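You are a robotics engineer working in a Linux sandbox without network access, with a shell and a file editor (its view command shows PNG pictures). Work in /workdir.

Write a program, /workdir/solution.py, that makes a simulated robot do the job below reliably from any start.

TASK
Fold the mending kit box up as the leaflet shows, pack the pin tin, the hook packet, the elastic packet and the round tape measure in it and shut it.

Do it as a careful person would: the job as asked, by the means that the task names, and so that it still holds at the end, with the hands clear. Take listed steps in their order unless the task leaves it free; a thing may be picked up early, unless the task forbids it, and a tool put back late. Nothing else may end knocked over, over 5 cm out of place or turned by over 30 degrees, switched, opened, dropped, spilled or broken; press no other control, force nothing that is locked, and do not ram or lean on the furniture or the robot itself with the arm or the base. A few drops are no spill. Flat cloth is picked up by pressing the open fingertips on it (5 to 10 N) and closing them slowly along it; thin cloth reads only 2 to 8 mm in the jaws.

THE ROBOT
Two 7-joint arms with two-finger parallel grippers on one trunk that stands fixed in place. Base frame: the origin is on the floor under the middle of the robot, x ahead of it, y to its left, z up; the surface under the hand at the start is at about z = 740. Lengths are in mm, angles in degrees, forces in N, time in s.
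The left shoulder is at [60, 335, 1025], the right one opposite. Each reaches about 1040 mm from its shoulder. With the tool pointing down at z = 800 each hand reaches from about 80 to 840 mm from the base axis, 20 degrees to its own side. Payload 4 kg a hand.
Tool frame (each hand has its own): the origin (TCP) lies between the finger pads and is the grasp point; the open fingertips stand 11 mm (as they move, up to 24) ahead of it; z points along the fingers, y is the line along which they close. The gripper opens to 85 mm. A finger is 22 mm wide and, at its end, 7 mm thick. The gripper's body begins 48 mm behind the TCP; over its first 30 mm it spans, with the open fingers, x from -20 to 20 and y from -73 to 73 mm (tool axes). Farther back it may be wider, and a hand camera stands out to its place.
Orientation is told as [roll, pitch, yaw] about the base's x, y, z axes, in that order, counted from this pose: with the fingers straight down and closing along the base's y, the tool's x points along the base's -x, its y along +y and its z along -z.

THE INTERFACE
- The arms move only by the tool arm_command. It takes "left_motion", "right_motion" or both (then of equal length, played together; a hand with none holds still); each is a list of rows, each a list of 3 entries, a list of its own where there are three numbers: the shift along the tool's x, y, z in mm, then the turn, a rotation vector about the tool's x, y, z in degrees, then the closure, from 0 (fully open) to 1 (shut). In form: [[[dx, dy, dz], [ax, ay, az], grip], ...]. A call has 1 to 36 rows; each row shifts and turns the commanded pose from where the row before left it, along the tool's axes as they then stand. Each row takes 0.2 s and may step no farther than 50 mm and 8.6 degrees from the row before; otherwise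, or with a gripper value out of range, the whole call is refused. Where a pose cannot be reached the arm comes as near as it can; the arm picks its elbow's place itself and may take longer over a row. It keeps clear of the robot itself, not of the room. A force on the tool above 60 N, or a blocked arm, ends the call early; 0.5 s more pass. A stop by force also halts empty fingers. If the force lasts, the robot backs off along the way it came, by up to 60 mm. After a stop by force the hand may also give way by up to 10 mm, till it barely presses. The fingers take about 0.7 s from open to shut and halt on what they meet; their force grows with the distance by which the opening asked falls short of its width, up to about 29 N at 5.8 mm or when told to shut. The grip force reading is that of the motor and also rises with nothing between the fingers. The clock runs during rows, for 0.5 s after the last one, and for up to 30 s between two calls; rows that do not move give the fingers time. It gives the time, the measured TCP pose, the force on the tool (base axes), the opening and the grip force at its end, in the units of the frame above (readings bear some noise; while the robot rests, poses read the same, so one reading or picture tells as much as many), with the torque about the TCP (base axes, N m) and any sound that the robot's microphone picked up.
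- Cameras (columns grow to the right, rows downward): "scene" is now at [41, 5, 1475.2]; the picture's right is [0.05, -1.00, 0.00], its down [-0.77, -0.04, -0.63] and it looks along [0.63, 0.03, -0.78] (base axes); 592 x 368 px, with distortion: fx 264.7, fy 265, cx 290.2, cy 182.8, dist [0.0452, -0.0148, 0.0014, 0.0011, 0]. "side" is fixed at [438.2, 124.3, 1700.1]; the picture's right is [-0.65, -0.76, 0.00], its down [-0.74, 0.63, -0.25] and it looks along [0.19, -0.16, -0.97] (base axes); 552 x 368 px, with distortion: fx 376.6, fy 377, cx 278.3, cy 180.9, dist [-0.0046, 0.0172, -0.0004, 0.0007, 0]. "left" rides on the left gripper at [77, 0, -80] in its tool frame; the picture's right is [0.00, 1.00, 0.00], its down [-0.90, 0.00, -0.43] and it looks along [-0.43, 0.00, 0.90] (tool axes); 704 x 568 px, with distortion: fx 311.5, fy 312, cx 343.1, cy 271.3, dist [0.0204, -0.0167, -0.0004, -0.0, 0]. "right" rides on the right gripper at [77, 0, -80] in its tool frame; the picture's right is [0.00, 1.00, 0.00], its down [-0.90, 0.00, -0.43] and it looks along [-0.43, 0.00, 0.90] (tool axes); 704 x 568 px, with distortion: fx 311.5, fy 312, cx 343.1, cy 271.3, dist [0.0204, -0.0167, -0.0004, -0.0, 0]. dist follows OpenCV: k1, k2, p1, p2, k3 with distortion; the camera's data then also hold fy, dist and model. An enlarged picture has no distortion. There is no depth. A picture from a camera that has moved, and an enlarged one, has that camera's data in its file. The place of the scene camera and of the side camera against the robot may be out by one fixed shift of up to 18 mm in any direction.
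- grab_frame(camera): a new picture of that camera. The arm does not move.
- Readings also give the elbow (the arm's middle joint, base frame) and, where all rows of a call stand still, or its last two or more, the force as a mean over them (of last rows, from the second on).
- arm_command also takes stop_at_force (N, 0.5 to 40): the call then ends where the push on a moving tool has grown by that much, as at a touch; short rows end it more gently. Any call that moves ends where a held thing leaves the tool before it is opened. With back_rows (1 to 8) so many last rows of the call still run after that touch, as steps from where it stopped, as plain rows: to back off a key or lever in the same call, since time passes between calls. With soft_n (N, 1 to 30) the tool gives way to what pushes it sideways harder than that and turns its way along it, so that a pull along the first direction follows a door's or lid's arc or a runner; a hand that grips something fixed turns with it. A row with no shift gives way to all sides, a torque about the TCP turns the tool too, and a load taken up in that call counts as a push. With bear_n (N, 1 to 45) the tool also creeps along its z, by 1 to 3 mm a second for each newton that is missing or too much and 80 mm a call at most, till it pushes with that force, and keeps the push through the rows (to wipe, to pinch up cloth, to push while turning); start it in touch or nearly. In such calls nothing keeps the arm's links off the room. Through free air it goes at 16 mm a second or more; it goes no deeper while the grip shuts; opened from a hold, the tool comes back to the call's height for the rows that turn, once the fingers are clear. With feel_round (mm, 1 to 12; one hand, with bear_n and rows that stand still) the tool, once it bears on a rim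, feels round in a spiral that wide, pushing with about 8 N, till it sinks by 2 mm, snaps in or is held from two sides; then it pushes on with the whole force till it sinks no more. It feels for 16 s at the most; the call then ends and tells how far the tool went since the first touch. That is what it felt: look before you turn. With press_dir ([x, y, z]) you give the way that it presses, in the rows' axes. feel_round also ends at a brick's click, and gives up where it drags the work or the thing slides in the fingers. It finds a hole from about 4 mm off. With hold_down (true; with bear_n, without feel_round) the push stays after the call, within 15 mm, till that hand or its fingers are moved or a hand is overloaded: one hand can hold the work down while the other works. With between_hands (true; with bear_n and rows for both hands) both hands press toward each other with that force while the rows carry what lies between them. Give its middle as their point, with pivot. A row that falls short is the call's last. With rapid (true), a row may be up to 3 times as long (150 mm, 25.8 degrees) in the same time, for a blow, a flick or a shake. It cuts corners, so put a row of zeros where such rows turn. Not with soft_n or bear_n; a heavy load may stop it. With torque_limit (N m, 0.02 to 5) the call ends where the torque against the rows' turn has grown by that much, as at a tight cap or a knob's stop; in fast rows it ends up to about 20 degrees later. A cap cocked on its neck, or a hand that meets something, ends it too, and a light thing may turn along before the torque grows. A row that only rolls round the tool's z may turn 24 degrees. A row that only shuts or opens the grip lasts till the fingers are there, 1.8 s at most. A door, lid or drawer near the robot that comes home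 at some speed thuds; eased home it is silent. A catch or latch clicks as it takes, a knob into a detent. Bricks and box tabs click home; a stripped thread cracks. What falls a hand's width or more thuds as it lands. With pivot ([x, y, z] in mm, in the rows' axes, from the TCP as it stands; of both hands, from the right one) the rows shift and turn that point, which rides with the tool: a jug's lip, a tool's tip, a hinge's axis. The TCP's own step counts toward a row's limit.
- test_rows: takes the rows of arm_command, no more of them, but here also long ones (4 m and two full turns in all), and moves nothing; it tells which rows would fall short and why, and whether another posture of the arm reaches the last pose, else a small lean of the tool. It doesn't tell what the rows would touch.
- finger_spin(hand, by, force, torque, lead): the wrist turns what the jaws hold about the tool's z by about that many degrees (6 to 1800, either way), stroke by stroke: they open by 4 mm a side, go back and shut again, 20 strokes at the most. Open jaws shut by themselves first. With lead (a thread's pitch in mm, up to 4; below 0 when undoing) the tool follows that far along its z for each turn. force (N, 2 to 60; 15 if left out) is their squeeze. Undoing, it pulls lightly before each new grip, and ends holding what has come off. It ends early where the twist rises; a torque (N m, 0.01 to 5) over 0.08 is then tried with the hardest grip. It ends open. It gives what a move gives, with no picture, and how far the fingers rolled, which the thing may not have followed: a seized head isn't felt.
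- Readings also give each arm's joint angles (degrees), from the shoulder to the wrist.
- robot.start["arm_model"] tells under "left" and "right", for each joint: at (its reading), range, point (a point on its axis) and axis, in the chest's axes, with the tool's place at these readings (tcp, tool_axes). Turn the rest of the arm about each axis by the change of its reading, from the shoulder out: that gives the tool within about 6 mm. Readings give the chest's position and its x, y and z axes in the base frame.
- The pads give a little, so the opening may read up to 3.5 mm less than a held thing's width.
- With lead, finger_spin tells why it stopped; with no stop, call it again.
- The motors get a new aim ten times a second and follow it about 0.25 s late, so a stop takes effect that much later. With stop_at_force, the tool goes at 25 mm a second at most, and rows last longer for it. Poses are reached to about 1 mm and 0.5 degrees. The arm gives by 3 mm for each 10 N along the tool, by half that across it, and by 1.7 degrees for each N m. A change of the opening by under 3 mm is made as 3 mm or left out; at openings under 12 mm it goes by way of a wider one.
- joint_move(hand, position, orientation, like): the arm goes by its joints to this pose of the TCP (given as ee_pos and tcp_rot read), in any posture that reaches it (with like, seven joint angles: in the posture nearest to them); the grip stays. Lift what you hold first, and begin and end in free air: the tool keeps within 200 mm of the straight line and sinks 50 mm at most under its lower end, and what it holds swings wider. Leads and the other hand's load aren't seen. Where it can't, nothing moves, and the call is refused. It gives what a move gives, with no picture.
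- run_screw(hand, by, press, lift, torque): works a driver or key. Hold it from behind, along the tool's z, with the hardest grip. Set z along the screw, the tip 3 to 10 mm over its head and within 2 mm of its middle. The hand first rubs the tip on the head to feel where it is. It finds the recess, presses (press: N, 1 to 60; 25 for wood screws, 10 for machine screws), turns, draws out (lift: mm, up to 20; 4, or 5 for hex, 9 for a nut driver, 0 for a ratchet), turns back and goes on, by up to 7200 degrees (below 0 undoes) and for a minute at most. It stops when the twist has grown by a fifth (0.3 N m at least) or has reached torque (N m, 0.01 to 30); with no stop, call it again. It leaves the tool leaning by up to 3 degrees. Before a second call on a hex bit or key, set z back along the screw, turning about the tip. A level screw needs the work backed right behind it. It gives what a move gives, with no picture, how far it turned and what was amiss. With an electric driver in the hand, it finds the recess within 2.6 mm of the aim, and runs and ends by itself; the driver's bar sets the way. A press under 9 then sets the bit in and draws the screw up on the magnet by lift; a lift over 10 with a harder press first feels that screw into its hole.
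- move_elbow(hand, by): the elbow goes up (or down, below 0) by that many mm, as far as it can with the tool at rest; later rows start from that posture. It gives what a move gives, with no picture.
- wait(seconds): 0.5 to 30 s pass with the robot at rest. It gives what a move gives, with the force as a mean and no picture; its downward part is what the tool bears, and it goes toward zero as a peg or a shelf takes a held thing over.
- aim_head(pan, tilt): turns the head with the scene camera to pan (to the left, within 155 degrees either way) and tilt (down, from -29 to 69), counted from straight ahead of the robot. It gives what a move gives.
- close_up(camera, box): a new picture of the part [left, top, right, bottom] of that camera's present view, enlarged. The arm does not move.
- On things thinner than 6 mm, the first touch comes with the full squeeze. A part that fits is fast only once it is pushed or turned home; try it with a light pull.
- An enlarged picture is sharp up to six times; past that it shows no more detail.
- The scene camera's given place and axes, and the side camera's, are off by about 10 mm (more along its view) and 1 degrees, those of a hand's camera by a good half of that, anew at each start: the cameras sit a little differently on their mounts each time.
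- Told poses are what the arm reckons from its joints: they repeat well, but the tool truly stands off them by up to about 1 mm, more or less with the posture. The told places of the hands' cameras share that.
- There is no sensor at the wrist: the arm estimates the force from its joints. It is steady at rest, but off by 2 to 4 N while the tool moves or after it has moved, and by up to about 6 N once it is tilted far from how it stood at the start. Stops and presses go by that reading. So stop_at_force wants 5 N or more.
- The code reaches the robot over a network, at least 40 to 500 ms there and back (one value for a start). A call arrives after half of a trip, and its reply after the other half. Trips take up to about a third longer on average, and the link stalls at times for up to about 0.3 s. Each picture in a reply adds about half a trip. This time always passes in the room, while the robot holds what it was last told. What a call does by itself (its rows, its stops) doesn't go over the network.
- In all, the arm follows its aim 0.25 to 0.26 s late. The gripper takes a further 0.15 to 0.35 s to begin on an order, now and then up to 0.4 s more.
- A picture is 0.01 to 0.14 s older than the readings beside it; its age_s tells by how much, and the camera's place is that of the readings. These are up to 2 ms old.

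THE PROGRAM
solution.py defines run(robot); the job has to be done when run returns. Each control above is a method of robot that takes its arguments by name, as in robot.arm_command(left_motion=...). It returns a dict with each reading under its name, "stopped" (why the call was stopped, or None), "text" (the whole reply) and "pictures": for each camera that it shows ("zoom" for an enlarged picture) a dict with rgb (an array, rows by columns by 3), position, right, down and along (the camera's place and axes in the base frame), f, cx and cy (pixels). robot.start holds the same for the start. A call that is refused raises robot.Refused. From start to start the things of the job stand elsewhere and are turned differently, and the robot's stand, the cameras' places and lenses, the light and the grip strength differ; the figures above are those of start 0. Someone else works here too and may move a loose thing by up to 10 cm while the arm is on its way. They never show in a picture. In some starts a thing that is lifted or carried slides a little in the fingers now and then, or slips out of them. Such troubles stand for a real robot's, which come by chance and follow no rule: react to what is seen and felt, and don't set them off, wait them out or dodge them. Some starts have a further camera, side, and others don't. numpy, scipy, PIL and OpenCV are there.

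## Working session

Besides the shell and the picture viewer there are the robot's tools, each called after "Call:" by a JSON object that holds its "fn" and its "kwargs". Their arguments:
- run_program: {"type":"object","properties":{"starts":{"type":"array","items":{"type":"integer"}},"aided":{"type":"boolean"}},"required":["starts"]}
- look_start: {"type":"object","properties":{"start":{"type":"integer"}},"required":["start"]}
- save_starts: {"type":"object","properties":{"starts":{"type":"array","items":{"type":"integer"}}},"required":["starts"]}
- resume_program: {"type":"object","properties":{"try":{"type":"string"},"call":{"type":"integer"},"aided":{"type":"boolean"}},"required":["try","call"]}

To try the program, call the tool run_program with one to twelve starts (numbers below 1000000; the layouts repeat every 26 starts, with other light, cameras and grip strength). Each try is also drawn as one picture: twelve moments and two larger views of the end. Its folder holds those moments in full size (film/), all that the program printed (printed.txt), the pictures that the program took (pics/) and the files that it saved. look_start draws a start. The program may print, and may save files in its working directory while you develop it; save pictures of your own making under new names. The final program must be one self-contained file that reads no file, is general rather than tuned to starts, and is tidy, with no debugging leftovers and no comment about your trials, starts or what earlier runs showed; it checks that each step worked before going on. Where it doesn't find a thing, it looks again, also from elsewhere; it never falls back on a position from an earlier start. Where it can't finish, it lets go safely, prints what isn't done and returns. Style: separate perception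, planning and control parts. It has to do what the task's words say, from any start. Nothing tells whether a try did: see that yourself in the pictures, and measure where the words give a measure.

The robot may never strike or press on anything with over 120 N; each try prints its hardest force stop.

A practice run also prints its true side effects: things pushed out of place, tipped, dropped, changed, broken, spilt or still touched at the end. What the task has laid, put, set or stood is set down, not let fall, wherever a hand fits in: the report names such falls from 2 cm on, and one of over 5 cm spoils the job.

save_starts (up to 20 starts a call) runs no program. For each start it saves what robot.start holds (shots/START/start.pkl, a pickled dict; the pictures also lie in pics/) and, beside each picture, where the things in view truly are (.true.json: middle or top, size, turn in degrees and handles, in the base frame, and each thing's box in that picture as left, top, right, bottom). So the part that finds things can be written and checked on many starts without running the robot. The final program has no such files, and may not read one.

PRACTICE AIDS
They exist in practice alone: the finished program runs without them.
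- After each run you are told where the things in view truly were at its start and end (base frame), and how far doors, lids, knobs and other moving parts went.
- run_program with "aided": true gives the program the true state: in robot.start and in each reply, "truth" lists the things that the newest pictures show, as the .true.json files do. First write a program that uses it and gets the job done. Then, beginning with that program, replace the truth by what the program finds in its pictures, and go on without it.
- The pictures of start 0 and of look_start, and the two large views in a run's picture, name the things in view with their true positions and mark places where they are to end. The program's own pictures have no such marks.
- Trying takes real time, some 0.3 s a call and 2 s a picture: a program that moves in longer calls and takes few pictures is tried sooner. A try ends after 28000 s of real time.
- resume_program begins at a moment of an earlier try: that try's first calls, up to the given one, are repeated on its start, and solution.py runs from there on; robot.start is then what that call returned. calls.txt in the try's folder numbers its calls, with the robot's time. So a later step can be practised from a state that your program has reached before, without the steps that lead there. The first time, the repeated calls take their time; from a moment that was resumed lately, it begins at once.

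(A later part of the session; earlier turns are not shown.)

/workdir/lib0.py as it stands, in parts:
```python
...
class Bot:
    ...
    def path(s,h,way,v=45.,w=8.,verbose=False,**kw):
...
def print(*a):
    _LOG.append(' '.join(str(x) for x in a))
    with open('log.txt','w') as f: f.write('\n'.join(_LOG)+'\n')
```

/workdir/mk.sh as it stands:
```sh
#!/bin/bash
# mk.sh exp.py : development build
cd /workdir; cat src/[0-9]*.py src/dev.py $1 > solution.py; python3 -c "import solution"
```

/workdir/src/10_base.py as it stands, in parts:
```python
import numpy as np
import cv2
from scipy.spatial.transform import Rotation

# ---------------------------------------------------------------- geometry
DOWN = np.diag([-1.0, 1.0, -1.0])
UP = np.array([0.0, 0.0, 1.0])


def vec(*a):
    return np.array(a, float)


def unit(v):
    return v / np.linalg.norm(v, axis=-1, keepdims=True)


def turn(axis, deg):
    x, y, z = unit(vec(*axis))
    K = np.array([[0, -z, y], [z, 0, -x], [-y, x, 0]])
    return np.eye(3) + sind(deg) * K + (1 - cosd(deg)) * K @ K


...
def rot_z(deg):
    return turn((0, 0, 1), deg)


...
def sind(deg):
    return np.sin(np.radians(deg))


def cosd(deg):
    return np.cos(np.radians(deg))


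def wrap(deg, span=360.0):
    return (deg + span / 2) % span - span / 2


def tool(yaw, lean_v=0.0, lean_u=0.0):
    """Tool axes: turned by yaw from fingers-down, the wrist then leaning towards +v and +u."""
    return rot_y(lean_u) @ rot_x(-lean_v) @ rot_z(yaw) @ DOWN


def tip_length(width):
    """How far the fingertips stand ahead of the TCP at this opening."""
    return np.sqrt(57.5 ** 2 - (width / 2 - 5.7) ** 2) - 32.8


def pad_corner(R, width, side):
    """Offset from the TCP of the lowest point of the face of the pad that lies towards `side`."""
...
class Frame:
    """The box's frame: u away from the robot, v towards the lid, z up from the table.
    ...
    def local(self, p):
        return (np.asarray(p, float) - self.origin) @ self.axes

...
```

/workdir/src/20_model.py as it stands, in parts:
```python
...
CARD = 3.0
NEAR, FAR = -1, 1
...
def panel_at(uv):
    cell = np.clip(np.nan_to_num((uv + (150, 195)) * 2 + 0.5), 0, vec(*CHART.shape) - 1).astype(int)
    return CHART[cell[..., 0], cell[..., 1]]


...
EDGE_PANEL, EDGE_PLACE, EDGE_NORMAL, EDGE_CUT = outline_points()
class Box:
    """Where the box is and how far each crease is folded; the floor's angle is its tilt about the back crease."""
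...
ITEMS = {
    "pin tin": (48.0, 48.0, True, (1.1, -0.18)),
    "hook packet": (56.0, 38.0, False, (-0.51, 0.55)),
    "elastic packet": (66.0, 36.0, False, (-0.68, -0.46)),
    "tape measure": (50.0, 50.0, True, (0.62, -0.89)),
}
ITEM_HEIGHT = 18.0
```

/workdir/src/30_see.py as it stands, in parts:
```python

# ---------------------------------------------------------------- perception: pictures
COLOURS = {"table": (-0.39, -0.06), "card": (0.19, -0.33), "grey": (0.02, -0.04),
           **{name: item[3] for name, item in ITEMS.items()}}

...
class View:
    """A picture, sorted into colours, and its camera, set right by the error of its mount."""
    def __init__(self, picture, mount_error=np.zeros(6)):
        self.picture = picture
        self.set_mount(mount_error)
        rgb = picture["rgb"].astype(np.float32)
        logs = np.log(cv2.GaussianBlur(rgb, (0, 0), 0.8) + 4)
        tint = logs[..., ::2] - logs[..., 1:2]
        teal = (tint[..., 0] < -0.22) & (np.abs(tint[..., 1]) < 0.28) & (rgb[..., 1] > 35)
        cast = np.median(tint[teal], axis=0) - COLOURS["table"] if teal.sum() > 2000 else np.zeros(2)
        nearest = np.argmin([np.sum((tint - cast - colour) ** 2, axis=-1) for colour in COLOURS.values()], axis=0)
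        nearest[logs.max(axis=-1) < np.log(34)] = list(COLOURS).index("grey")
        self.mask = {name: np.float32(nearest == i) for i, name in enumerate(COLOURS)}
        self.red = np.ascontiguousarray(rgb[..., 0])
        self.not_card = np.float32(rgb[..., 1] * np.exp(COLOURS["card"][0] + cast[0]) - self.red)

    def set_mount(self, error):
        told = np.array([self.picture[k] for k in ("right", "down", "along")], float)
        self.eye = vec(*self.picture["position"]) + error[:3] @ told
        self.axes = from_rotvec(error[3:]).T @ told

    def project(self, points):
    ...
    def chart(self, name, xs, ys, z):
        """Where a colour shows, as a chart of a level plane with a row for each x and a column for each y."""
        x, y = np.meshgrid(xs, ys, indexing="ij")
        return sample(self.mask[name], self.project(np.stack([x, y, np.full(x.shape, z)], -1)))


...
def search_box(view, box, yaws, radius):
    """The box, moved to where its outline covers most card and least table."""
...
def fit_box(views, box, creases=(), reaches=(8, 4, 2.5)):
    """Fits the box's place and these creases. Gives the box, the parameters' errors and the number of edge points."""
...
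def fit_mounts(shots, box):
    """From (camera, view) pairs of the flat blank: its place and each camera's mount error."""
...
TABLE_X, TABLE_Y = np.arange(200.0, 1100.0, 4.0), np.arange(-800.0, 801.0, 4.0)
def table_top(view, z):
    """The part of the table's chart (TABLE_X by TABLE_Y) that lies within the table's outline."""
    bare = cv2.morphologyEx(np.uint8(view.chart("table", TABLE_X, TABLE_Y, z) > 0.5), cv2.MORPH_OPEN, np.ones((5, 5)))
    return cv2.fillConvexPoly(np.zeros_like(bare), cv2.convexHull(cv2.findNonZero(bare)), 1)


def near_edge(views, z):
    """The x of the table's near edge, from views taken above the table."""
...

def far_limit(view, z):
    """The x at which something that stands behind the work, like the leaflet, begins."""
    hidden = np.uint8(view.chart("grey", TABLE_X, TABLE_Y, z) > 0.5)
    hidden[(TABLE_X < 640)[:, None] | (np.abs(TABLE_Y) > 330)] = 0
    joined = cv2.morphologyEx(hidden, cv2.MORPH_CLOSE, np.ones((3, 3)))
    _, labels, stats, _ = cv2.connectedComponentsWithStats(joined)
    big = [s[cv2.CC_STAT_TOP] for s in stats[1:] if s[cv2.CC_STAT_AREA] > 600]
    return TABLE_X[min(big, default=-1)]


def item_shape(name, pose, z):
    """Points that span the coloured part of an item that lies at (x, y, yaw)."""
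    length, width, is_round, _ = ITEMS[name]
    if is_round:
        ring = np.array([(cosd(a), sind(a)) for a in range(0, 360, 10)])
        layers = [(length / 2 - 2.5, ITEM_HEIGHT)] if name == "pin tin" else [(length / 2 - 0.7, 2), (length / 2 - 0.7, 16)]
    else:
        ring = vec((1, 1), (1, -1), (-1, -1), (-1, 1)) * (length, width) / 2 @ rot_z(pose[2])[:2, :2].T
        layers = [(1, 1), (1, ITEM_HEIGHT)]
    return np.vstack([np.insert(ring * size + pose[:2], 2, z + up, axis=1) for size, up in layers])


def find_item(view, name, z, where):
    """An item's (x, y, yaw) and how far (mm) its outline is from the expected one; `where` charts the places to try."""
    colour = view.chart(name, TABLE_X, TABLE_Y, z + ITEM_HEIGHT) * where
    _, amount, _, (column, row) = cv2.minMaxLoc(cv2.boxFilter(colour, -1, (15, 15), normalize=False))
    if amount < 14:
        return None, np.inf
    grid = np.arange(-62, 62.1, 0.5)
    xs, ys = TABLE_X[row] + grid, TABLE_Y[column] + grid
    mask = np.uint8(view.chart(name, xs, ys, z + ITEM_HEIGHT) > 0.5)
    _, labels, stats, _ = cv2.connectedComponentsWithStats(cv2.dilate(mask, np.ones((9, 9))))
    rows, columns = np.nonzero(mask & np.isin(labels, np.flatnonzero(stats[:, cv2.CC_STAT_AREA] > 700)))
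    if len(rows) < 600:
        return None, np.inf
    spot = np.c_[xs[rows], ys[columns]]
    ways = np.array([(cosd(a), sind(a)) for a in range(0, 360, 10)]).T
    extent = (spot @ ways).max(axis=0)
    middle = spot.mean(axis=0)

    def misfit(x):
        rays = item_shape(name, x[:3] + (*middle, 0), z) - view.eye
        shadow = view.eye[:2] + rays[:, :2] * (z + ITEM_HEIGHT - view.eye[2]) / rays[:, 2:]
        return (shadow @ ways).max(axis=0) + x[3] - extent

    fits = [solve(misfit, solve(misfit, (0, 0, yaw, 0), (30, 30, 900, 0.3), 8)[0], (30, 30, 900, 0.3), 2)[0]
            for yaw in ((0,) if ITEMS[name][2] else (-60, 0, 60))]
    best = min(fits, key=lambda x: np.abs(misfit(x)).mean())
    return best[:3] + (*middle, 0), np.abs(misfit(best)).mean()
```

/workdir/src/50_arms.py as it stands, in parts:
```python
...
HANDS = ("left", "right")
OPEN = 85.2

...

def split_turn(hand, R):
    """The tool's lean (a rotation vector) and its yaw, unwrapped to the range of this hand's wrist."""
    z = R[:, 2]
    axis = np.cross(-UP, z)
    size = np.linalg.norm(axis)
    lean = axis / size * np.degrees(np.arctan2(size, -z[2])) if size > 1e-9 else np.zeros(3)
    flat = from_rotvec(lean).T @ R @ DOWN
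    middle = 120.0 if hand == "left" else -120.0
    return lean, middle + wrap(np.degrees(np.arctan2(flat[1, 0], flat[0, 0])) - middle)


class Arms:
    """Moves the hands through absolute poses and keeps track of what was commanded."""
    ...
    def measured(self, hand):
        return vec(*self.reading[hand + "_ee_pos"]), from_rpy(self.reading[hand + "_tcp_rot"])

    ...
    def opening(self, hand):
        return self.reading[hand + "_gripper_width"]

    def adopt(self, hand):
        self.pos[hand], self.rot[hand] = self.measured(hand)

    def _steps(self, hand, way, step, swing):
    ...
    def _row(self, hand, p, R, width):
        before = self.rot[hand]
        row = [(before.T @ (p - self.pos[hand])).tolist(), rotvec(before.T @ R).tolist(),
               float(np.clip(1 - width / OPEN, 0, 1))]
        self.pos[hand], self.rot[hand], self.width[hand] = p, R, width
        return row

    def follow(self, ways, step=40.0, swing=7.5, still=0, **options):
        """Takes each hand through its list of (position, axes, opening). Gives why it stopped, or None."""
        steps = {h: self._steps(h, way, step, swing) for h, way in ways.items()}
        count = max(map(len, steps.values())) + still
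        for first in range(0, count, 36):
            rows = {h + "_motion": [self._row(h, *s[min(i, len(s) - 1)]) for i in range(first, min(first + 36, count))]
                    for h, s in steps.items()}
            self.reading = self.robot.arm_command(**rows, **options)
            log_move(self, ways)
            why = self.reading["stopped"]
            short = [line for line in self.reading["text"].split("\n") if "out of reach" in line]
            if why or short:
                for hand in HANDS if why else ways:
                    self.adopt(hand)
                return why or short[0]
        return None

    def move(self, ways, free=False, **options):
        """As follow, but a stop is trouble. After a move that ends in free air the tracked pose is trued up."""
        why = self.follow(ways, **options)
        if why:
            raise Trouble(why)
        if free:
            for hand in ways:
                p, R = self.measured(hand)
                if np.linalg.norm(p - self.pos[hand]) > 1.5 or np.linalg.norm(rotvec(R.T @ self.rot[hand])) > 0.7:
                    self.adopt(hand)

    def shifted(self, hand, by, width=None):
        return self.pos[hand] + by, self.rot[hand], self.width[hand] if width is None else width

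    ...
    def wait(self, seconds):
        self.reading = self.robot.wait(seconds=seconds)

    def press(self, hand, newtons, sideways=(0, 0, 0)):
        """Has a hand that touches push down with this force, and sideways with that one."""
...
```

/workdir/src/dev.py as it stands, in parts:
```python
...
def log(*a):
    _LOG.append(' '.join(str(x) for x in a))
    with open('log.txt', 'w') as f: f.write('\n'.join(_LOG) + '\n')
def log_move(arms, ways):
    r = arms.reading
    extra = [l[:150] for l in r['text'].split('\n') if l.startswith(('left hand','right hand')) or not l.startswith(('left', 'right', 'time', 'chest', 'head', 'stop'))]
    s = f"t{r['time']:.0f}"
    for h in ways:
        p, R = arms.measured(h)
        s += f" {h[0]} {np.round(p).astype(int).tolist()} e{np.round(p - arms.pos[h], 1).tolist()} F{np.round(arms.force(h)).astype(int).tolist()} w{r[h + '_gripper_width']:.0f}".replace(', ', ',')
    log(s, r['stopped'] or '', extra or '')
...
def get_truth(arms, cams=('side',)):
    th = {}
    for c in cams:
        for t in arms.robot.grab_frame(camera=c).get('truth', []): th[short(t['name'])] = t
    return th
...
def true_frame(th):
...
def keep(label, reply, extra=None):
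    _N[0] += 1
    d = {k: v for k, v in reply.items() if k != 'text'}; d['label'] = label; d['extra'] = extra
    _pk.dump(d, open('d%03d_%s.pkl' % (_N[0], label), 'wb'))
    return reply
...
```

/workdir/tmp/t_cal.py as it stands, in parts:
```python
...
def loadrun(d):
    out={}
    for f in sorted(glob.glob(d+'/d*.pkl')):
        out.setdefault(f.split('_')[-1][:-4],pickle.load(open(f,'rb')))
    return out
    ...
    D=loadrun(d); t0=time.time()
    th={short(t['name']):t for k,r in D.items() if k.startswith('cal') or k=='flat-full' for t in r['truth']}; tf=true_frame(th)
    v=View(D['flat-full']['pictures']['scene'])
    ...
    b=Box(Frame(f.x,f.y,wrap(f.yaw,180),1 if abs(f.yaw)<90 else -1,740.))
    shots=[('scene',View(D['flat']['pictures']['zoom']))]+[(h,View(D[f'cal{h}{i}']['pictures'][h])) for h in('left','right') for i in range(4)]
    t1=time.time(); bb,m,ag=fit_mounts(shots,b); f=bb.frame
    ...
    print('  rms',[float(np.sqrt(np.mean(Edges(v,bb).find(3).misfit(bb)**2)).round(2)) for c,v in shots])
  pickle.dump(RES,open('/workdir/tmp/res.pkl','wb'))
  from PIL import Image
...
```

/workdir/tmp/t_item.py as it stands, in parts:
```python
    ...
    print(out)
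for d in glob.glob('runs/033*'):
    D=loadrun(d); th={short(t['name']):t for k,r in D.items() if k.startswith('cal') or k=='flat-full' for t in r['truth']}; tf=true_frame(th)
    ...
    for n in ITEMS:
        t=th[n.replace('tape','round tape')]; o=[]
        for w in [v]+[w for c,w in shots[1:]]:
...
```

```bash
cd /workdir
grep -n -B4 -A2 "left the tool" runs/024*/log.txt runs/025*/log.txt | cut -c1-330 | head -30; ls runs/024*/; tail -5 runs/024*/printed.txt | cut -c1-300
```

```text
runs/024_start19/log.txt-89-t428 l [680,418,768] e[-0.2,0.9,0.8] F[2,1,1] w36  
runs/024_start19/log.txt-90-t430 l [680,418,898] e[-0.4,1.1,0.4] F[0,0,1] w36  
runs/024_start19/log.txt-91-t437 l [603,-32,1012] e[0.1,0.2,1.6] F[1,1,0] w36  
runs/024_start19/log.txt-92-t438 l [604,-32,903] e[0.4,-0.0,2.2] F[0,2,2] w36  
runs/024_start19/log.txt:93:t439 l [603,-32,842] e[0.2,0.3,57.0] F[1,0,0] w32 stopped in row 3 (left hand): the held thing left the tool; the commanded pose is now the measured one ['heard: thud']
calls.txt
film
film.png
log.txt
pics
printed.txt
solution.py
    arms.move({h: [(p + UP * 15, R, width - 4)]}, step=25)
    ~~~~~~~~~^^^^^^^^^^^^^^^^^^^^^^^^^^^^^^^^^^^^^^^^^^^^^
  File "solution.py", line 237, in move
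    raise Trouble(why)
<run_path>.Trouble: stopped in row 3 (left hand): the held thing left the tool; the commanded pose is now the measured one
```

```bash
cd /workdir && python3 - <<'E'
s=open('src/10_base.py').read()
s=s.replace("import numpy as np\nimport cv2\nfrom scipy.spatial.transform import Rotation\n","import re\n\nimport cv2\nimport numpy as np\nfrom scipy.spatial import cKDTree\nfrom scipy.spatial.transform import Rotation\n")
s=s.replace('''UP = np.array([0.0, 0.0, 1.0])
''','''UP = np.array([0.0, 0.0, 1.0])
HANDS = ("left", "right")
SIGN = {"left": 1, "right": -1}
OPEN = 85.2


class Trouble(Exception):
    """A step did not come out as it should."""
''')
open('src/10_base.py','w').write(s)

s=open('src/30_see.py').read()
s=s.replace('''COLOURS = {"table": (-0.39, -0.06), "card": (0.19, -0.33), "grey": (0.02, -0.04),
''','''COLOURS = {"table": (-0.39, -0.06), "card": (0.19, -0.33), "shaded card": (0.33, -0.56), "grey": (0.02, -0.04),
           "wood": (0.65, -0.42), "cane": (0.2, -0.85),
''')
s=s.replace('''        self.red = np''','''        self.mask["card"] += self.mask["shaded card"]
        self.red = np''')
a=s.index('def far_limit'); b=s.index('def item_shape')
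s=s[:a]+'''def find_leaflet(view, z):
    """Points on the leaflet, the big pale thing that stands behind the work."""
    pale = np.uint8(view.chart("grey", TABLE_X, TABLE_Y, z) > 0.5) * table_top(view, z)
    _, labels, stats, _ = cv2.connectedComponentsWithStats(cv2.morphologyEx(pale, cv2.MORPH_CLOSE, np.ones((3, 3))))
    areas = stats[:, cv2.CC_STAT_AREA] * (stats[:, cv2.CC_STAT_TOP] > 60)
    if areas.max() < 500:
        return np.zeros((0, 3))
    rows, columns = np.nonzero(labels == np.argmax(areas))
    spots = np.c_[TABLE_X[rows], TABLE_Y[columns], np.full(len(rows), z)]
    foot = np.linspace(*(spots[np.argmin(spots @ (1, way, 0))] for way in (-1, 1)), 40)
    return np.vstack([foot + (0.15 * up, 0, up) for up in range(0, 300, 12)])


'''+s[b:]
a=s.index('def find_item'); b=s.index('    grid = np.arange(-62')
s=s[:a]+'''def find_item(view, name, z, where):
    """An item's (x, y, yaw) and how far (mm) its outline is from the expected one; `where` charts the places to try."""
    amount = cv2.boxFilter(view.chart(name, TABLE_X, TABLE_Y, z + ITEM_HEIGHT) * where, -1, (15, 15), normalize=False)
    fits = [(None, np.inf)]
    while len(fits) < 4 and amount.max() > 14:
        column, row = cv2.minMaxLoc(amount)[3]
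        fits.append(fit_item(view, name, z, TABLE_X[row], TABLE_Y[column]))
        cv2.circle(amount, (column, row), 25, 0, -1)
    return min(fits, key=lambda fit: fit[1])


def fit_item(view, name, z, x, y):
    """Fits an item's outline to the patch of its colour near this place."""
'''+s[b:].replace("TABLE_X[row] + grid, TABLE_Y[column] + grid","x + grid, y + grid")
open('src/30_see.py','w').write(s)

s=open('src/50_arms.py').read()
a=s.index('HANDS = '); b=s.index('def split_turn')
s=s[:a]+s[b:]
a=s.index('    def follow'); b=s.index('    def move')
s=s[:a]+'''    def follow(self, ways, step=40.0, swing=7.5, still=0, carrying=False, **options):
        """Takes each hand through its list of (position, axes, opening). Gives why it stopped, or None."""
        steps = {h: self._steps(h, way, step, swing) for h, way in ways.items()}
        count = max(map(len, steps.values())) + still
        steps = {h: s + s[-1:] * (count - len(s)) for h, s in steps.items()}
        for first in range(0, count, 36):
            rows = {h + "_motion": [self._row(h, *pose) for pose in s[first:first + 36]] for h, s in steps.items()}
            self.reading = self.robot.arm_command(**rows, **options)
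            log_move(self, ways)
            why = self.reading["stopped"]
            short = [line for line in self.reading["text"].split("\\n") if "out of reach" in line]
            if why or short:
                aims = {h: [self.shifted(h, 0)] for h in HANDS}
                for hand in HANDS if why else ways:
                    self.adopt(hand)
                row = re.search(r"row (\\d+)", why or "")
                if row and "left the tool" in why and not carrying:
                    # Fingers that only rested on the card have come off it; the move goes on.
                    rest = {h: s[min(first + int(row[1]), count - 1):] for h, s in steps.items()}
                    return self.follow({**aims, **rest}, step, swing, **options)
                return why or short[0]
        return None

'''+s[b:]
s=s.replace('''    def shifted(self''','''    def true_up(self):
        """Takes over where the last move by other means than rows has left the hands."""
        for hand in HANDS:
            self.adopt(hand)

    def start_posture(self):
        """Brings both arms to their rest in a posture from which the wrists can turn far enough either way."""
        for hand in HANDS:
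            self.reading = self.robot.joint_move(hand=hand, position=rest_pose(hand)[0].tolist(),
                                                 orientation=[0, 0, 90 * SIGN[hand]], like=[-30, 11, -10, 102, 2, 68, 110])
        self.true_up()

    def park(self, *hands):
        """Up, and then aside out of the scene camera's view."""
        self.move({h: [self.shifted(h, UP * max(0, rest_pose(h)[0][2] - 50 - self.pos[h][2])), rest_pose(h)]
                   for h in hands or HANDS}, free=True)

    def fingertip(self, hand):
        """Where the lowest edge of the shut fingers is."""
        p, R = self.measured(hand)
        return p + pad_corner(R, 0, UP)

    def shifted(self''')
s+='\n'
open('src/50_arms.py','w').write(s)
E
cat > src/35_eyes.py <<'E'

# ---------------------------------------------------------------- perception: the cameras
class Eyes:
    """Takes the pictures and keeps the errors of the cameras' mounts."""

    def __init__(self, robot):
        self.robot = robot
        self.mounts = {camera: np.zeros(6) for camera in ("left", "right", "scene")}
        robot.aim_head(pan=0, tilt=53)
        self.overview = self.grab("scene")

    def grab(self, camera):
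        return View(keep(camera, self.robot.grab_frame(camera=camera))["pictures"][camera], self.mounts[camera])

    def zoom(self, points, margin):
        """A close-up by the scene camera that holds these points and so many mm around them."""
        self.overview.set_mount(self.mounts["scene"])
        uv = self.overview.project(np.vstack([points + way * margin for way in np.vstack([np.eye(3), -np.eye(3)])]))
        size = self.overview.red.shape[::-1]
        box = np.r_[np.clip(uv.min(axis=0), 0, np.subtract(size, 40)), np.clip(uv.max(axis=0), 40, size)]
        return View(keep('zoom', self.robot.close_up(camera="scene", box=box.tolist()))["pictures"]["zoom"], self.mounts["scene"])

    def zoom_on(self, box, margin=25):
        return self.zoom(box.place(EDGE_PANEL, EDGE_PLACE), margin)

    def find_blank(self, z):
        """The flat blank, searched for all over the table."""
        self.overview = self.grab("scene")
        f = search_box(self.overview, Box(Frame(600, 0, 0, 1, z)), np.arange(-180, 180, 4), 300).frame
        box = Box(Frame(f.x, f.y, wrap(f.yaw, 180), 1 if abs(f.yaw) < 90 else -1, z))
        box, _, points = fit_box([self.zoom_on(box, 40)], box, reaches=(15, 8, 5))
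        return box if points > 40 else None

    def find_items(self, names, table, where):
        """The places of those of these items that the scene camera shows."""
        halves = [self.zoom(vec((table.edge, -40 * s, table.z), (950, 660 * s, table.z), (table.edge, 660 * s, table.z)), 10)
                  for s in (1, -1)]
        fits = {name: min((find_item(view, name, table.z, where) for view in halves), key=lambda fit: fit[1]) for name in names}
        return {name: pose for name, (pose, misfit) in fits.items() if misfit < 9}

E
cat > src/40_plan.py <<'E'

# ---------------------------------------------------------------- planning: the work place
class Table:
    """The table's height, near edge and outline, and the leaflet that stands on it."""

    def __init__(self, z, edge, top, leaflet):
        self.z, self.edge, self.leaflet = z, edge, leaflet
        self.top = top * np.uint8(TABLE_X > edge)[:, None]
        self.spots = np.stack([*np.meshgrid(TABLE_X, TABLE_Y, indexing="ij"), np.full(top.shape, z)], -1)

    def near(self, point, radius):
        return np.linalg.norm(self.spots[..., :2] - point[:2], axis=-1) < radius


def rest_pose(hand):
    return vec(400, 470 * SIGN[hand], 1010), tool(90 * SIGN[hand]), OPEN


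def stretch(hand, p, R):
    """How far the wrist is from the shoulder in this pose of the tool; it reaches to about 720 mm."""
    return np.linalg.norm(p - R[:, 2] * 309.5 - (60, 335 * SIGN[hand], 1025), axis=-1)


def looking_at(target, R, distance):
    """The pose in which a hand's camera sees this point well clear of the fingers."""
    return target - R @ (vec(-sind(14), 0, cosd(14)) * distance + (77, 0, -80)), R, OPEN


def calibration_poses(hand, frame):
    """Views of the blank from places and directions that differ enough to show up a camera's error."""
    s, poses = SIGN[hand], []
    for along, yaw, lean_v, lean_u in ((180, 90, 20, 0), (90, 180, 10, -5), (-50, 90, 30, -15), (40, 0, 10, -15)):
        target = frame.point((0, 64 + along * s * frame.side, 0))
        target[:2] = min(target[0], 620), s * max(s * target[1], -90)
        poses.append(looking_at(target, tool(yaw * s, lean_v * s, lean_u), 290))
    return poses


def work_place(frame, table):
    """Where the blank is best folded: within both arms' reach, short of the leaflet, and square to the robot.

    The near flaps lie either well on the table or well over its edge, so that no fingertip catches on that edge.
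    """
    farthest = min(570, table.leaflet[:, 0].min(initial=2000) - 215)
    if table.edge + 152 <= farthest:
        x = np.clip(535, table.edge + 152, farthest)
    else:
        x = max(min(table.edge + 106, farthest), table.edge + 45)
    return Frame(x, -45 * frame.side, 1.5 * frame.side, frame.side, frame.z)


def between(start, end, part):
    return Frame(*(a + (b - a) * part for a, b in zip((start.x, start.y, start.yaw), (end.x, end.y, end.yaw))),
                 start.side, start.z)


def in_the_way(points, frame, place, margin=0.0):
    """Whether an item at these points would be met by the blank on its way to the work place, or by the work."""
    met = False
    for f, low, high, half in ([(between(frame, place, part), -235, 362, 190) for part in np.linspace(0, 1, 6)]
                               + [(place, -200, 330, 200), (place, -370, 480, 75)]):
        u, v, _ = np.moveaxis(f.local(points), -1, 0)
        met = met | ((np.abs(u) < half + margin) & (v > low - margin) & (v < high + margin))
    return met


def spare_spot(hand, pose, others, table, unwanted):
    """The nearest free spot for an item at which this hand can take it up again straight from above."""
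    reach = stretch(hand, table.spots + UP * 25, DOWN)
    free = (reach > 400) & (reach < 670) & (table.spots[..., 1] * SIGN[hand] > 120) & ~unwanted
    free &= cv2.distanceTransform(table.top, cv2.DIST_L2, 5) * 4 > 55
    for other in others:
        free &= ~table.near(other, 105)
    for point in table.leaflet[:40:3]:
        free &= ~table.near(point, 120)
    if not free.any():
        raise Trouble("there is no free spot on the table")
    return min(table.spots[free], key=lambda spot: np.linalg.norm(spot[:2] - pose[:2]))


def drag_spots(frame, table_edge, ends=(278, -143)):
    """Where the lid hand and the front hand press on the blank: as far apart as the table under it allows."""
    def spot(end):
        options = [vec(u, v, CARD) for v in np.linspace(end, 64, 24) for u in (0, 22, 44)]
        return next((p for p in options if frame.point(p)[0] > table_edge + 25), options[-1])

    return {frame.lid_hand: spot(ends[0]), frame.front_hand: spot(ends[1])}


# ---------------------------------------------------------------- planning: taking and carrying items
def hand_points(width):
    """Points on the outside of the hand, in the tool's frame."""
    tip, points = tip_length(width), []
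    for s in (-1, 1):
        points += [(x, s * (width / 2 + out), z) for x in (-11, 0, 11) for out in (0, 7) for z in np.arange(tip, tip - 41, -8)]
        points += [(x, s * np.interp(z, [-60, tip - 40], [62 + width / 8, width / 2 + 12]), z)
                   for x in (-18, 0, 18) for z in np.arange(tip - 45, -81, -10)]
    for y in (-25, 0, 25):
        points += [(x, y, z) for x, z in ((-55, -80), (-55, -100), (-55, -120), (60, -70), (92, -65), (92, -95))]
        points += [(80, y * 1.8, z) for z in (-125, -150, -170)]
    points += [(47 * cosd(a), 47 * sind(a), z) for a in range(0, 360, 30) for z in range(-90, -300, -25)]
    return np.array(points)


def obstacles(box, items, table):
    """Points on everything that a hand has to keep clear of."""
    flat = np.stack(np.meshgrid(np.arange(-136.0, 137, 8), np.arange(-180.0, 309, 8)), -1).reshape(-1, 2)
    flat = flat[panel_at(flat) >= 0]
    card = np.vstack([box.place(panel_at(flat), np.insert(flat, 2, 0, axis=1)), box.place(EDGE_PANEL, EDGE_PLACE)])
    rims = [item_shape(name, pose, table.z) for name, pose in items.items()]
    rims = [rim + (np.roll(rim, 1, axis=0) - rim) * part for rim in rims for part in np.arange(0, 1, 0.2)]
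    return cKDTree(np.vstack([card[card[:, 2] > table.z + 8], table.leaflet, *rims]))


class Grasp:
    """A way to take an item: the tool's pose, the item's width between the pads, and the opening beforehand."""

    def __init__(self, centre, yaw, lean, width):
        flat = tool(yaw)
        self.yaw, self.lean, self.width, self.wide = yaw, lean, width, min(OPEN, width + 24)
        self.R = turn(flat[:, 1], lean) @ flat
        beyond = (7.5 - 11 * abs(sind(lean))) / cosd(lean)
        self.offset = UP * 11 + self.R[:, 2] * (beyond - tip_length(width))
        self.p = centre + self.offset


def best_grasp(hand, name, pose, z, things):
    """The grasp that is within reach and clear of other things; upright and across the short side if it can be."""
    length, width, is_round, _ = ITEMS[name]
    s = SIGN[hand]
    turns = [(a, width) for a in range(0, 360, 15)] if is_round else [(pose[2] + 90 * k, (width, length)[k % 2]) for k in range(4)]

    def cost(g):
        room = min(things.query(hand_points(g.wide) @ g.R.T + g.p + UP * up)[0].min() for up in (0, 20, 50, 90))
        reach = max(stretch(hand, g.p + UP * up, g.R) for up in (0, 70))
        return (abs(g.lean) + (g.width - width) + abs(g.yaw * s - 100) / 30
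                + 8 * max(0, reach - 700) + 0.5 * max(0, 25 - room) + 15 * max(0, 7 - room))

    options = [Grasp(vec(*pose[:2], z), 120 * s + wrap(yaw - 120 * s), lean, across)
               for yaw, across in turns for lean in (0, -18, 18, -28, 28, -38, 38)]
    return min((g for g in options if -5 < g.yaw * s < 235), key=cost)


# Where each item goes in the box, and the yaw of the hand that lays it there.
SLOTS = {"pin tin": (-34, 35, 90), "hook packet": (-37, -30, 180), "elastic packet": (37, -30, 180), "tape measure": (34, 35, 90)}


def way_to_slot(hand, grasp, name, frame, table):
    """The poses that take an item low over the table, round the open lid, and over a wall to above its slot."""
    s, (u, v, yaw) = SIGN[hand], SLOTS[name]
    start, goal = frame.local(grasp.p - grasp.offset), vec(u, v, 0)
    height = grasp.offset[2]

    def wall_gap(p):
        return max(abs(p[0]) - 88, abs(p[1]) - 78)

    way = [(grasp.p + UP * (64 if wall_gap(start) < 70 else 28), grasp.R)]
    R = tool(frame.yaw + yaw * s)
    if start[1] > 110:
        side = NEAR if start[0] < -100 and frame.x - 205 > table.edge else FAR
        corners = [(168 * side, min(start[1], 370)), (168 * side, 110), (150 * side, 60)]
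        if start[0] * side < 168 and start[1] > 250:
            corners = [(start[0], max(start[1], 370)), (168 * side, 370)] + corners[1:]
        leaning_R = rot_z(frame.yaw) @ tool(90 * s, 22 * s)
        for corner in corners:
            up = 75 if corner[1] < 100 else 40
            way.append((frame.point((*corner, up)) - leaning_R[:, 2] * height, leaning_R))
    else:
        outside = [p for p in np.linspace(start, goal, 60) if wall_gap(p) > 75][-1:]
        way += [(frame.point(p) + UP * (height + 28), R) for p in outside]
        way += [(frame.point(p + unit(goal - p) * 25) + UP * (height + 64), R) for p in outside]
    return way + [(frame.point(goal) + UP * (height + 64), R)]

E
cat > src/55_handle.py <<'E'

# ---------------------------------------------------------------- control: the work place and the items
class Bench:
    """Finds its bearings, moves the blank and the items, and keeps track of where they are."""

    def __init__(self, arms, eyes):
        self.arms, self.eyes = arms, eyes
        self.box = self.table = None
        self.items = {}

    def find_blank(self, z):
        for _ in range(3):
            box = self.eyes.find_blank(z)
            if box:
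                return box
            self.arms.wait(2)
        raise Trouble("the blank is not to be seen")

    def fingers_over(self, frame, spots, up):
        poses = {}
        for hand, spot in spots.items():
            point = frame.point(spot) + UP * up
            R = tool(90 * SIGN[hand], 28 * SIGN[hand], -np.clip((point[0] - 620) / 5, 0, 30))
            poses[hand] = [(point - pad_corner(R, 0, UP), R, 0)]
        return poses

    def feel_table(self, frame):
        """The table's height, felt through the middle of the blank's floor."""
        arms, hand = self.arms, frame.front_hand
        spots = {hand: vec(10, 10, CARD)}
        arms.move(self.fingers_over(frame, spots, 150), free=True)
        arms.move(self.fingers_over(frame, spots, 30), free=True)
        if not arms.follow(self.fingers_over(frame, spots, -30), step=4, stop_at_force=7):
            raise Trouble("the table is not to be felt")
        arms.move({hand: [arms.shifted(hand, -UP * 4)]}, step=2)
        arms.press(hand, 12)
        z = arms.fingertip(hand)[2] - CARD + 0.1
        arms.move({hand: [arms.shifted(hand, UP * 30)]}, step=10, free=True)
        arms.park(hand)
        return z

    def take_bearings(self):
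        """Feels the table and sets the cameras right by views of the flat blank."""
        arms, eyes = self.arms, self.eyes
        z = self.feel_table(self.find_blank(NOMINAL_TABLE).frame)
        for _ in range(3):
            box = self.find_blank(z)
            shots = [("scene", eyes.zoom_on(box, 30))]
            for hand in HANDS:
                for pose in calibration_poses(hand, box.frame):
                    arms.move({hand: [pose]}, free=True, still=1)
                    shots.append((hand, eyes.grab(hand)))
                arms.park(hand)
            box, mounts, agreeing = fit_mounts(shots, box)
            log('cal', z, agreeing, {k: m.round(1).tolist() for k, m in mounts.items()})
            if min(agreeing) > 30 and np.median(agreeing) > 90:
                self.box, eyes.mounts = box, mounts
                eyes.overview.set_mount(mounts["scene"])
                top = table_top(eyes.overview, z)
                edge = near_edge([view for _, view in shots[1:]], z) or TABLE_X[np.argmax(top.mean(axis=1) > 0.3)] + 15
                self.table = Table(z, edge, top, find_leaflet(eyes.overview, z))
                return
        raise Trouble("the views of the blank do not agree")

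    def locate(self, creases=()):
        """Looks where the box is now, and how far these creases are folded."""
        eyes = self.eyes
        for attempt in range(3):
            view = eyes.zoom_on(self.box, 25 + 70 * attempt)
            box = self.box
            if attempt:
                box = search_box(view, search_box(view, box, np.arange(-45, 46, 3), 150), np.arange(-3, 4), 20)
            box, error, points = fit_box([view], box, creases)
            log('locate', attempt, np.round([box.frame.x, box.frame.y, box.frame.yaw], 1), error.round(2), points)
            if points > 60 and error[:3].max() < 0.6:
                self.box = box
                return box
        raise Trouble("the box is not to be seen")

    def slide_blank(self, place):
        """Draws the flat blank to this place with a fingertip on each end."""
        arms = self.arms
        ends = vec((0, 280, 0), (0, -140, 0))
        for _ in range(9):
            frame = self.locate().frame
            way = np.linalg.norm(place.point(ends) - frame.point(ends), axis=1).max()
            if abs(frame.x - place.x) < 6 and abs(frame.y - place.y) < 15 and abs(frame.yaw - place.yaw) < 1.5:
                return
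            spots = drag_spots(frame, self.table.edge)
            arms.move(self.fingers_over(frame, spots, 70), free=True)
            arms.move(self.fingers_over(frame, spots, 8), step=25, free=True)
            arms.move(self.fingers_over(frame, spots, -7), step=5)
            stages = [between(frame, place, part) for part in np.linspace(0, min(1, 130 / way), 13)[1:]]
            arms.move({hand: [arms.shifted(hand, (f.point(spot) - frame.point(spot)) * 1.1) for f in stages]
                       for hand, spot in spots.items()})
            arms.move({hand: [(*arms.measured(hand), 0)] for hand in HANDS}, step=4)
            arms.move({hand: [arms.shifted(hand, UP * 60 + vec(0, 50 * SIGN[hand], 0))] for hand in HANDS}, step=20, free=True)
            self.box = Box(stages[-1])
        raise Trouble("the blank does not slide to the work place")

    def survey(self, names):
        """Finds these items, with the scene camera or else from above with the hands' cameras."""
        arms, table = self.arms, self.table
        where = cv2.erode(table.top, np.ones((5, 5)))
        found = self.eyes.find_items(names, table, where)
        for hand, y in [(hand, y * SIGN[hand]) for y in (450, 130) for hand in HANDS]:
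            if len(found) < len(names):
                arms.move({hand: [looking_at(vec(620, y, table.z), tool(90 * SIGN[hand], 15 * SIGN[hand], -10), 380)]}, free=True)
                view = self.eyes.grab(hand)
                arms.park(hand)
                fits = {name: find_item(view, name, table.z, where) for name in names if name not in found}
                found.update({name: pose for name, (pose, misfit) in fits.items() if misfit < 9})
        self.items.update(found)
        log('survey', {n: p.round().tolist() for n, p in found.items()})
        if len(found) < len(names):
            raise Trouble("not to be seen: " + ", ".join(name for name in names if name not in found))

    def hand_for(self, name):
        return "left" if self.items[name][1] > 0 else "right"

    def grasp_for(self, name):
        others = {other: pose for other, pose in self.items.items() if other != name}
        return best_grasp(self.hand_for(name), name, self.items[name], self.table.z, obstacles(self.box, others, self.table))

    def take(self, name):
        """Grips an item where it lies, after a look from close by. Gives the grasp, or None if it was not there."""
        arms, table, hand = self.arms, self.table, self.hand_for(name)
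        grasp = self.grasp_for(name)
        high = max(self.box.place(EDGE_PANEL, EDGE_PLACE)[:, 2].max() + 70, table.z + 130)
        arms.move({hand: [arms.shifted(hand, UP * max(0, high - arms.pos[hand][2]))]})
        for _ in range(3):
            p = grasp.p - grasp.R[:, 2] * 85
            over = p + UP * max(0, high - p[2])
            over[0] -= max(0, stretch(hand, over, grasp.R) - 700) * 1.3
            if np.linalg.norm(p - arms.pos[hand]) > 60:
                arms.move({hand: [arms.shifted(hand, UP * max(0, high - arms.pos[hand][2])), (over, grasp.R, OPEN)]})
            arms.move({hand: [(p, grasp.R, OPEN)]}, free=True, still=1)
            pose, misfit = find_item(self.eyes.grab(hand), name, table.z, table.near(self.items[name], 170) * table.top)
            log('take', name, self.items[name].round(1), pose is None or pose.round(1), round(misfit, 1), grasp.yaw, grasp.lean, grasp.width)
            if misfit > 12:
                return None
            moved = np.linalg.norm(pose[:2] - self.items[name][:2])
            self.items[name] = pose
            if self.hand_for(name) != hand:
                return None
            before, grasp = grasp, self.grasp_for(name)
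            if moved < 20 and abs(grasp.yaw - before.yaw) < 50 and misfit < 3:
                break
        arms.move({hand: [(grasp.p + UP * 45, grasp.R, grasp.wide), (grasp.p + UP * 22, grasp.R, grasp.wide)]}, step=20, free=True)
        if not arms.follow({hand: [(grasp.p, grasp.R, grasp.wide)]}, step=5, stop_at_force=9):
            arms.move({hand: [arms.shifted(hand, 0, grasp.width - 5)]}, still=2)
            if abs(arms.opening(hand) - grasp.width + 0.5) < 3.2:
                return grasp
        self.let_go(hand, grasp.wide)
        return None

    def let_go(self, hand, width):
        arms = self.arms
        arms.move({hand: [arms.shifted(hand, 0, width)]}, still=1)
        arms.move({hand: [arms.shifted(hand, UP * 25), arms.shifted(hand, UP * 70)]}, step=25, free=True)

    def carry(self, hand, grasp, way, down):
        """Takes the gripped item through these poses, sets it down so far below the last and lets go."""
        arms, width = self.arms, self.arms.width[hand]
        p, R = way[-1]
        stop = arms.follow({hand: [(*pose, width) for pose in way]}, step=30, carrying=True)
        if not stop and arms.opening(hand) > grasp.width - 3.7:
            stop = arms.follow({hand: [(p - UP * (down - 12), R, width), (p - UP * (down - 6), R, width), (p - UP * down, R, width)]},
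                               step=13, carrying=True)
        elif not stop:
            stop = "the held thing left the tool"
        if stop and "left the tool" not in stop:
            raise Trouble(stop)
        self.let_go(hand, grasp.width + 8)
        return not stop

    def set_aside(self, name, unwanted):
        """Moves an item to a spare spot. Tells whether it got there."""
        hand, grasp = self.hand_for(name), self.take(name)
        if grasp is None:
            return False
        others = [pose for other, pose in self.items.items() if other != name]
        spot = spare_spot(hand, self.items[name], others, self.table, unwanted)
        if not self.carry(hand, grasp, [(grasp.p + UP * 28, grasp.R), (spot + grasp.offset + UP * 28, grasp.R)], 28):
            return False
        self.items[name] = vec(*spot[:2], self.items[name][2])
        return True

    def clear_the_way(self, place):
        """Sets aside the items that the blank or the hands would meet, and brings far ones nearer."""
        def awkward(name):
            point = vec(*self.items[name][:2], 0)
            return in_the_way(point, self.box.frame, place) or stretch(self.hand_for(name), point + UP * (place.z + 90), DOWN) > 700

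        for _ in range(5):
            self.survey(list(self.items or ITEMS))
            names = sorted(filter(awkward, self.items), key=lambda name: -abs(self.items[name][1]))
            if not names:
                return
            for name in names:
                if not self.set_aside(name, in_the_way(self.table.spots, self.box.frame, place, 14)):
                    break
            self.arms.park()
        raise Trouble("the items cannot be set aside")

    def put_in(self, name):
        """Lays an item in its slot. Tells whether it was set down there."""
        hand, grasp = self.hand_for(name), self.take(name)
        if grasp is None:
            return False
        if grasp.lean or grasp.width > ITEMS[name][1]:
            raise Trouble("awkward")
        return self.carry(hand, grasp, way_to_slot(hand, grasp, name, self.box.frame, self.table), 64 - CARD + 0.5)

E
sed -i 's/^OPEN = 85.2/OPEN = 85.2\nNOMINAL_TABLE = 740.0/' src/10_base.py
cat > exp.py <<'E'
def compare(arms, b):
    th = get_truth(arms, ('side', 'scene')); t = true_frame(th); f = b.box.frame
    log('   ERR', np.round([f.x - t.x, f.y - t.y, f.yaw - t.yaw, f.z - 740], 2), {n[:4]: (b.items[n][:2] - th[n.replace('tape', 'round tape')]['centre'][:2]).round(1).tolist() for n in b.items if n.replace('tape', 'round tape') in th})
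def run(robot):
    arms = Arms(robot); arms.start_posture(); eyes = Eyes(robot); b = Bench(arms, eyes)
    b.take_bearings(); compare(arms, b)
    place = work_place(b.box.frame, b.table); log('place', place.x, b.table.edge, b.table.leaflet[[0, 39]] if len(b.table.leaflet) else None)
    b.clear_the_way(place); compare(arms, b)
    b.slide_blank(place); compare(arms, b)
    arms.park(); b.locate(); compare(arms, b)
E
./mk.sh exp.py
cat > tmp/t3.py <<'E'
import sys; sys.path.insert(0,'/workdir/tmp')
from t_cal import *
exec(open('src/40_plan.py').read())
for d in glob.glob('runs/033*'):
    D=loadrun(d); th={short(t['name']):t for k,r in D.items() if k.startswith('cal') or k=='flat-full' for t in r['truth']}; tf=true_frame(th)
    shots=[('scene',View(D['flat']['pictures']['zoom']))]+[(h,View(D[f'cal{h}{i}']['pictures'][h])) for h in('left','right') for i in range(4)]
    bb,m,ag=fit_mounts(shots,Box(tf)); v=View(D['flat-full']['pictures']['scene'],m['scene'])
    T=Table(740.,near_edge([w for c,w in shots[1:]],740),table_top(v,740),find_leaflet(v,740)); pl=work_place(tf,T)
    print(d,T.edge,T.leaflet[[0,39]].tolist(),pl.x,[int(stretch(h,*p[:2])) for h in HANDS for p in calibration_poses(h,tf)],[p[0].round().tolist() for p in calibration_poses('left',tf)])
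    items={n:vec(*th[n.replace('tape','round tape')]['centre'][:2],th[n.replace('tape','round tape')]['yaw']) for n in ITEMS}
    for n in items:
        h='left' if items[n][1]>0 else 'right'; t0=time.time()
        g=best_grasp(h,n,items[n],740,obstacles(bb,{k:p for k,p in items.items() if k!=n},T))
        print('  ',n,items[n],in_the_way(vec(*items[n][:2],0),tf,pl),round(g.yaw),g.lean,g.width,g.p.round(),round(stretch(h,g.p,g.R)),spare_spot(h,items[n],[p for k,p in items.items() if k!=n],T,in_the_way(T.spots,tf,pl,14)),round(time.time()-t0,1),[round(stretch(h,*w)) for w in way_to_slot(h,g,n,pl,T)])
E
python3 tmp/t3.py
```

```text
runs/033_start7 441.0 [[948.0, 244.0, 740.0], [888.0, -172.0, 740.0]] 547.0 [496, 533, 476, 506, 593, 586, 465, 535] [[517.0, 236.0, 927.0], [549.0, 125.0, 937.0], [576.0, 87.0, 905.0], [559.0, 85.0, 933.0]]
   pin tin [ 776. -447. -173.] False -75 -18 48.0 [ 775. -442.  768.] 691 [ 720. -436.  740.] 0.4 [693, 657, 667, 668, 581]
   hook packet [ 852. -282.  168.] False -12 -28 38.0 [ 843. -280.  769.] 646 [ 728. -336.  740.] 0.1 [648, 651, 667, 668, 621]
   elastic packet [501. 393. 150.] True 150 0 36.0 [501. 393. 767.] 448 [500. 432. 740.] 0.1 [452, 517, 536, 597]
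   tape measure [785. 262.  60.] False 120 18 50.0 [782. 267. 767.] 676 [724. 320. 740.] 0.5 [678, 679, 674, 625]
runs/033_start18 440.25 [[792.0, 312.0, 740.0], [812.0, -100.0, 740.0]] 546.25 [457, 471, 446, 438, 597, 603, 425, 537] [[469.0, 300.0, 927.0], [495.0, 184.0, 937.0], [552.0, 139.0, 905.0], [502.0, 143.0, 933.0]]
   pin tin [ 554. -251.  -57.] True -105 0 48.0 [ 554. -251.  765.] 504 [ 644. -292.  740.] 0.5 [507, 510, 519, 567]
   hook packet [ 737. -201.  -72.] True -72 0 38.0 [ 737. -201.  767.] 692 [ 724. -292.  740.] 0.1 [695, 675, 662, 532]
   elastic packet [629. 371. 154.] True 154 0 36.0 [629. 371. 767.] 572 [652. 392. 740.] 0.1 [576, 592, 656, 666, 667, 675]
   tape measure [525. 374. 179.] True 120 0 50.0 [525. 374. 765.] 469 [524. 452. 740.] 0.5 [473, 494, 655, 666, 667, 633]
runs/033_start2 341.0 [[724.0, 344.0, 740.0], [852.0, -44.0, 740.0]] 509.0 [468, 429, 362, 377, 521, 537, 380, 503] [[462.0, 373.0, 927.0], [456.0, 245.0, 937.0], [464.0, 179.0, 905.0], [446.0, 196.0, 933.0]]
   pin tin [ 477. -202.   44.] True -75 0 48.0 [ 477. -202.  765.] 441 [ 592. -336.  740.] 0.4 [445, 611, 630, 632, 551]
   hook packet [ 391. -173.   32.] True -148 0 38.0 [ 391. -173.  767.] 372 [ 588. -340.  740.] 0.1 [377, 612, 630, 632, 594]
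   elastic packet [479. 552. -17.] False 163 0 36.0 [479. 552. 767.] 475 [476. 568. 740.] 0.1 [478, 493, 510, 564]
   tape measure [ 509.  468. -111.] False 105 0 50.0 [509. 468. 765.] 471 [512. 452. 740.] 0.4 [475, 492, 508, 593]
```

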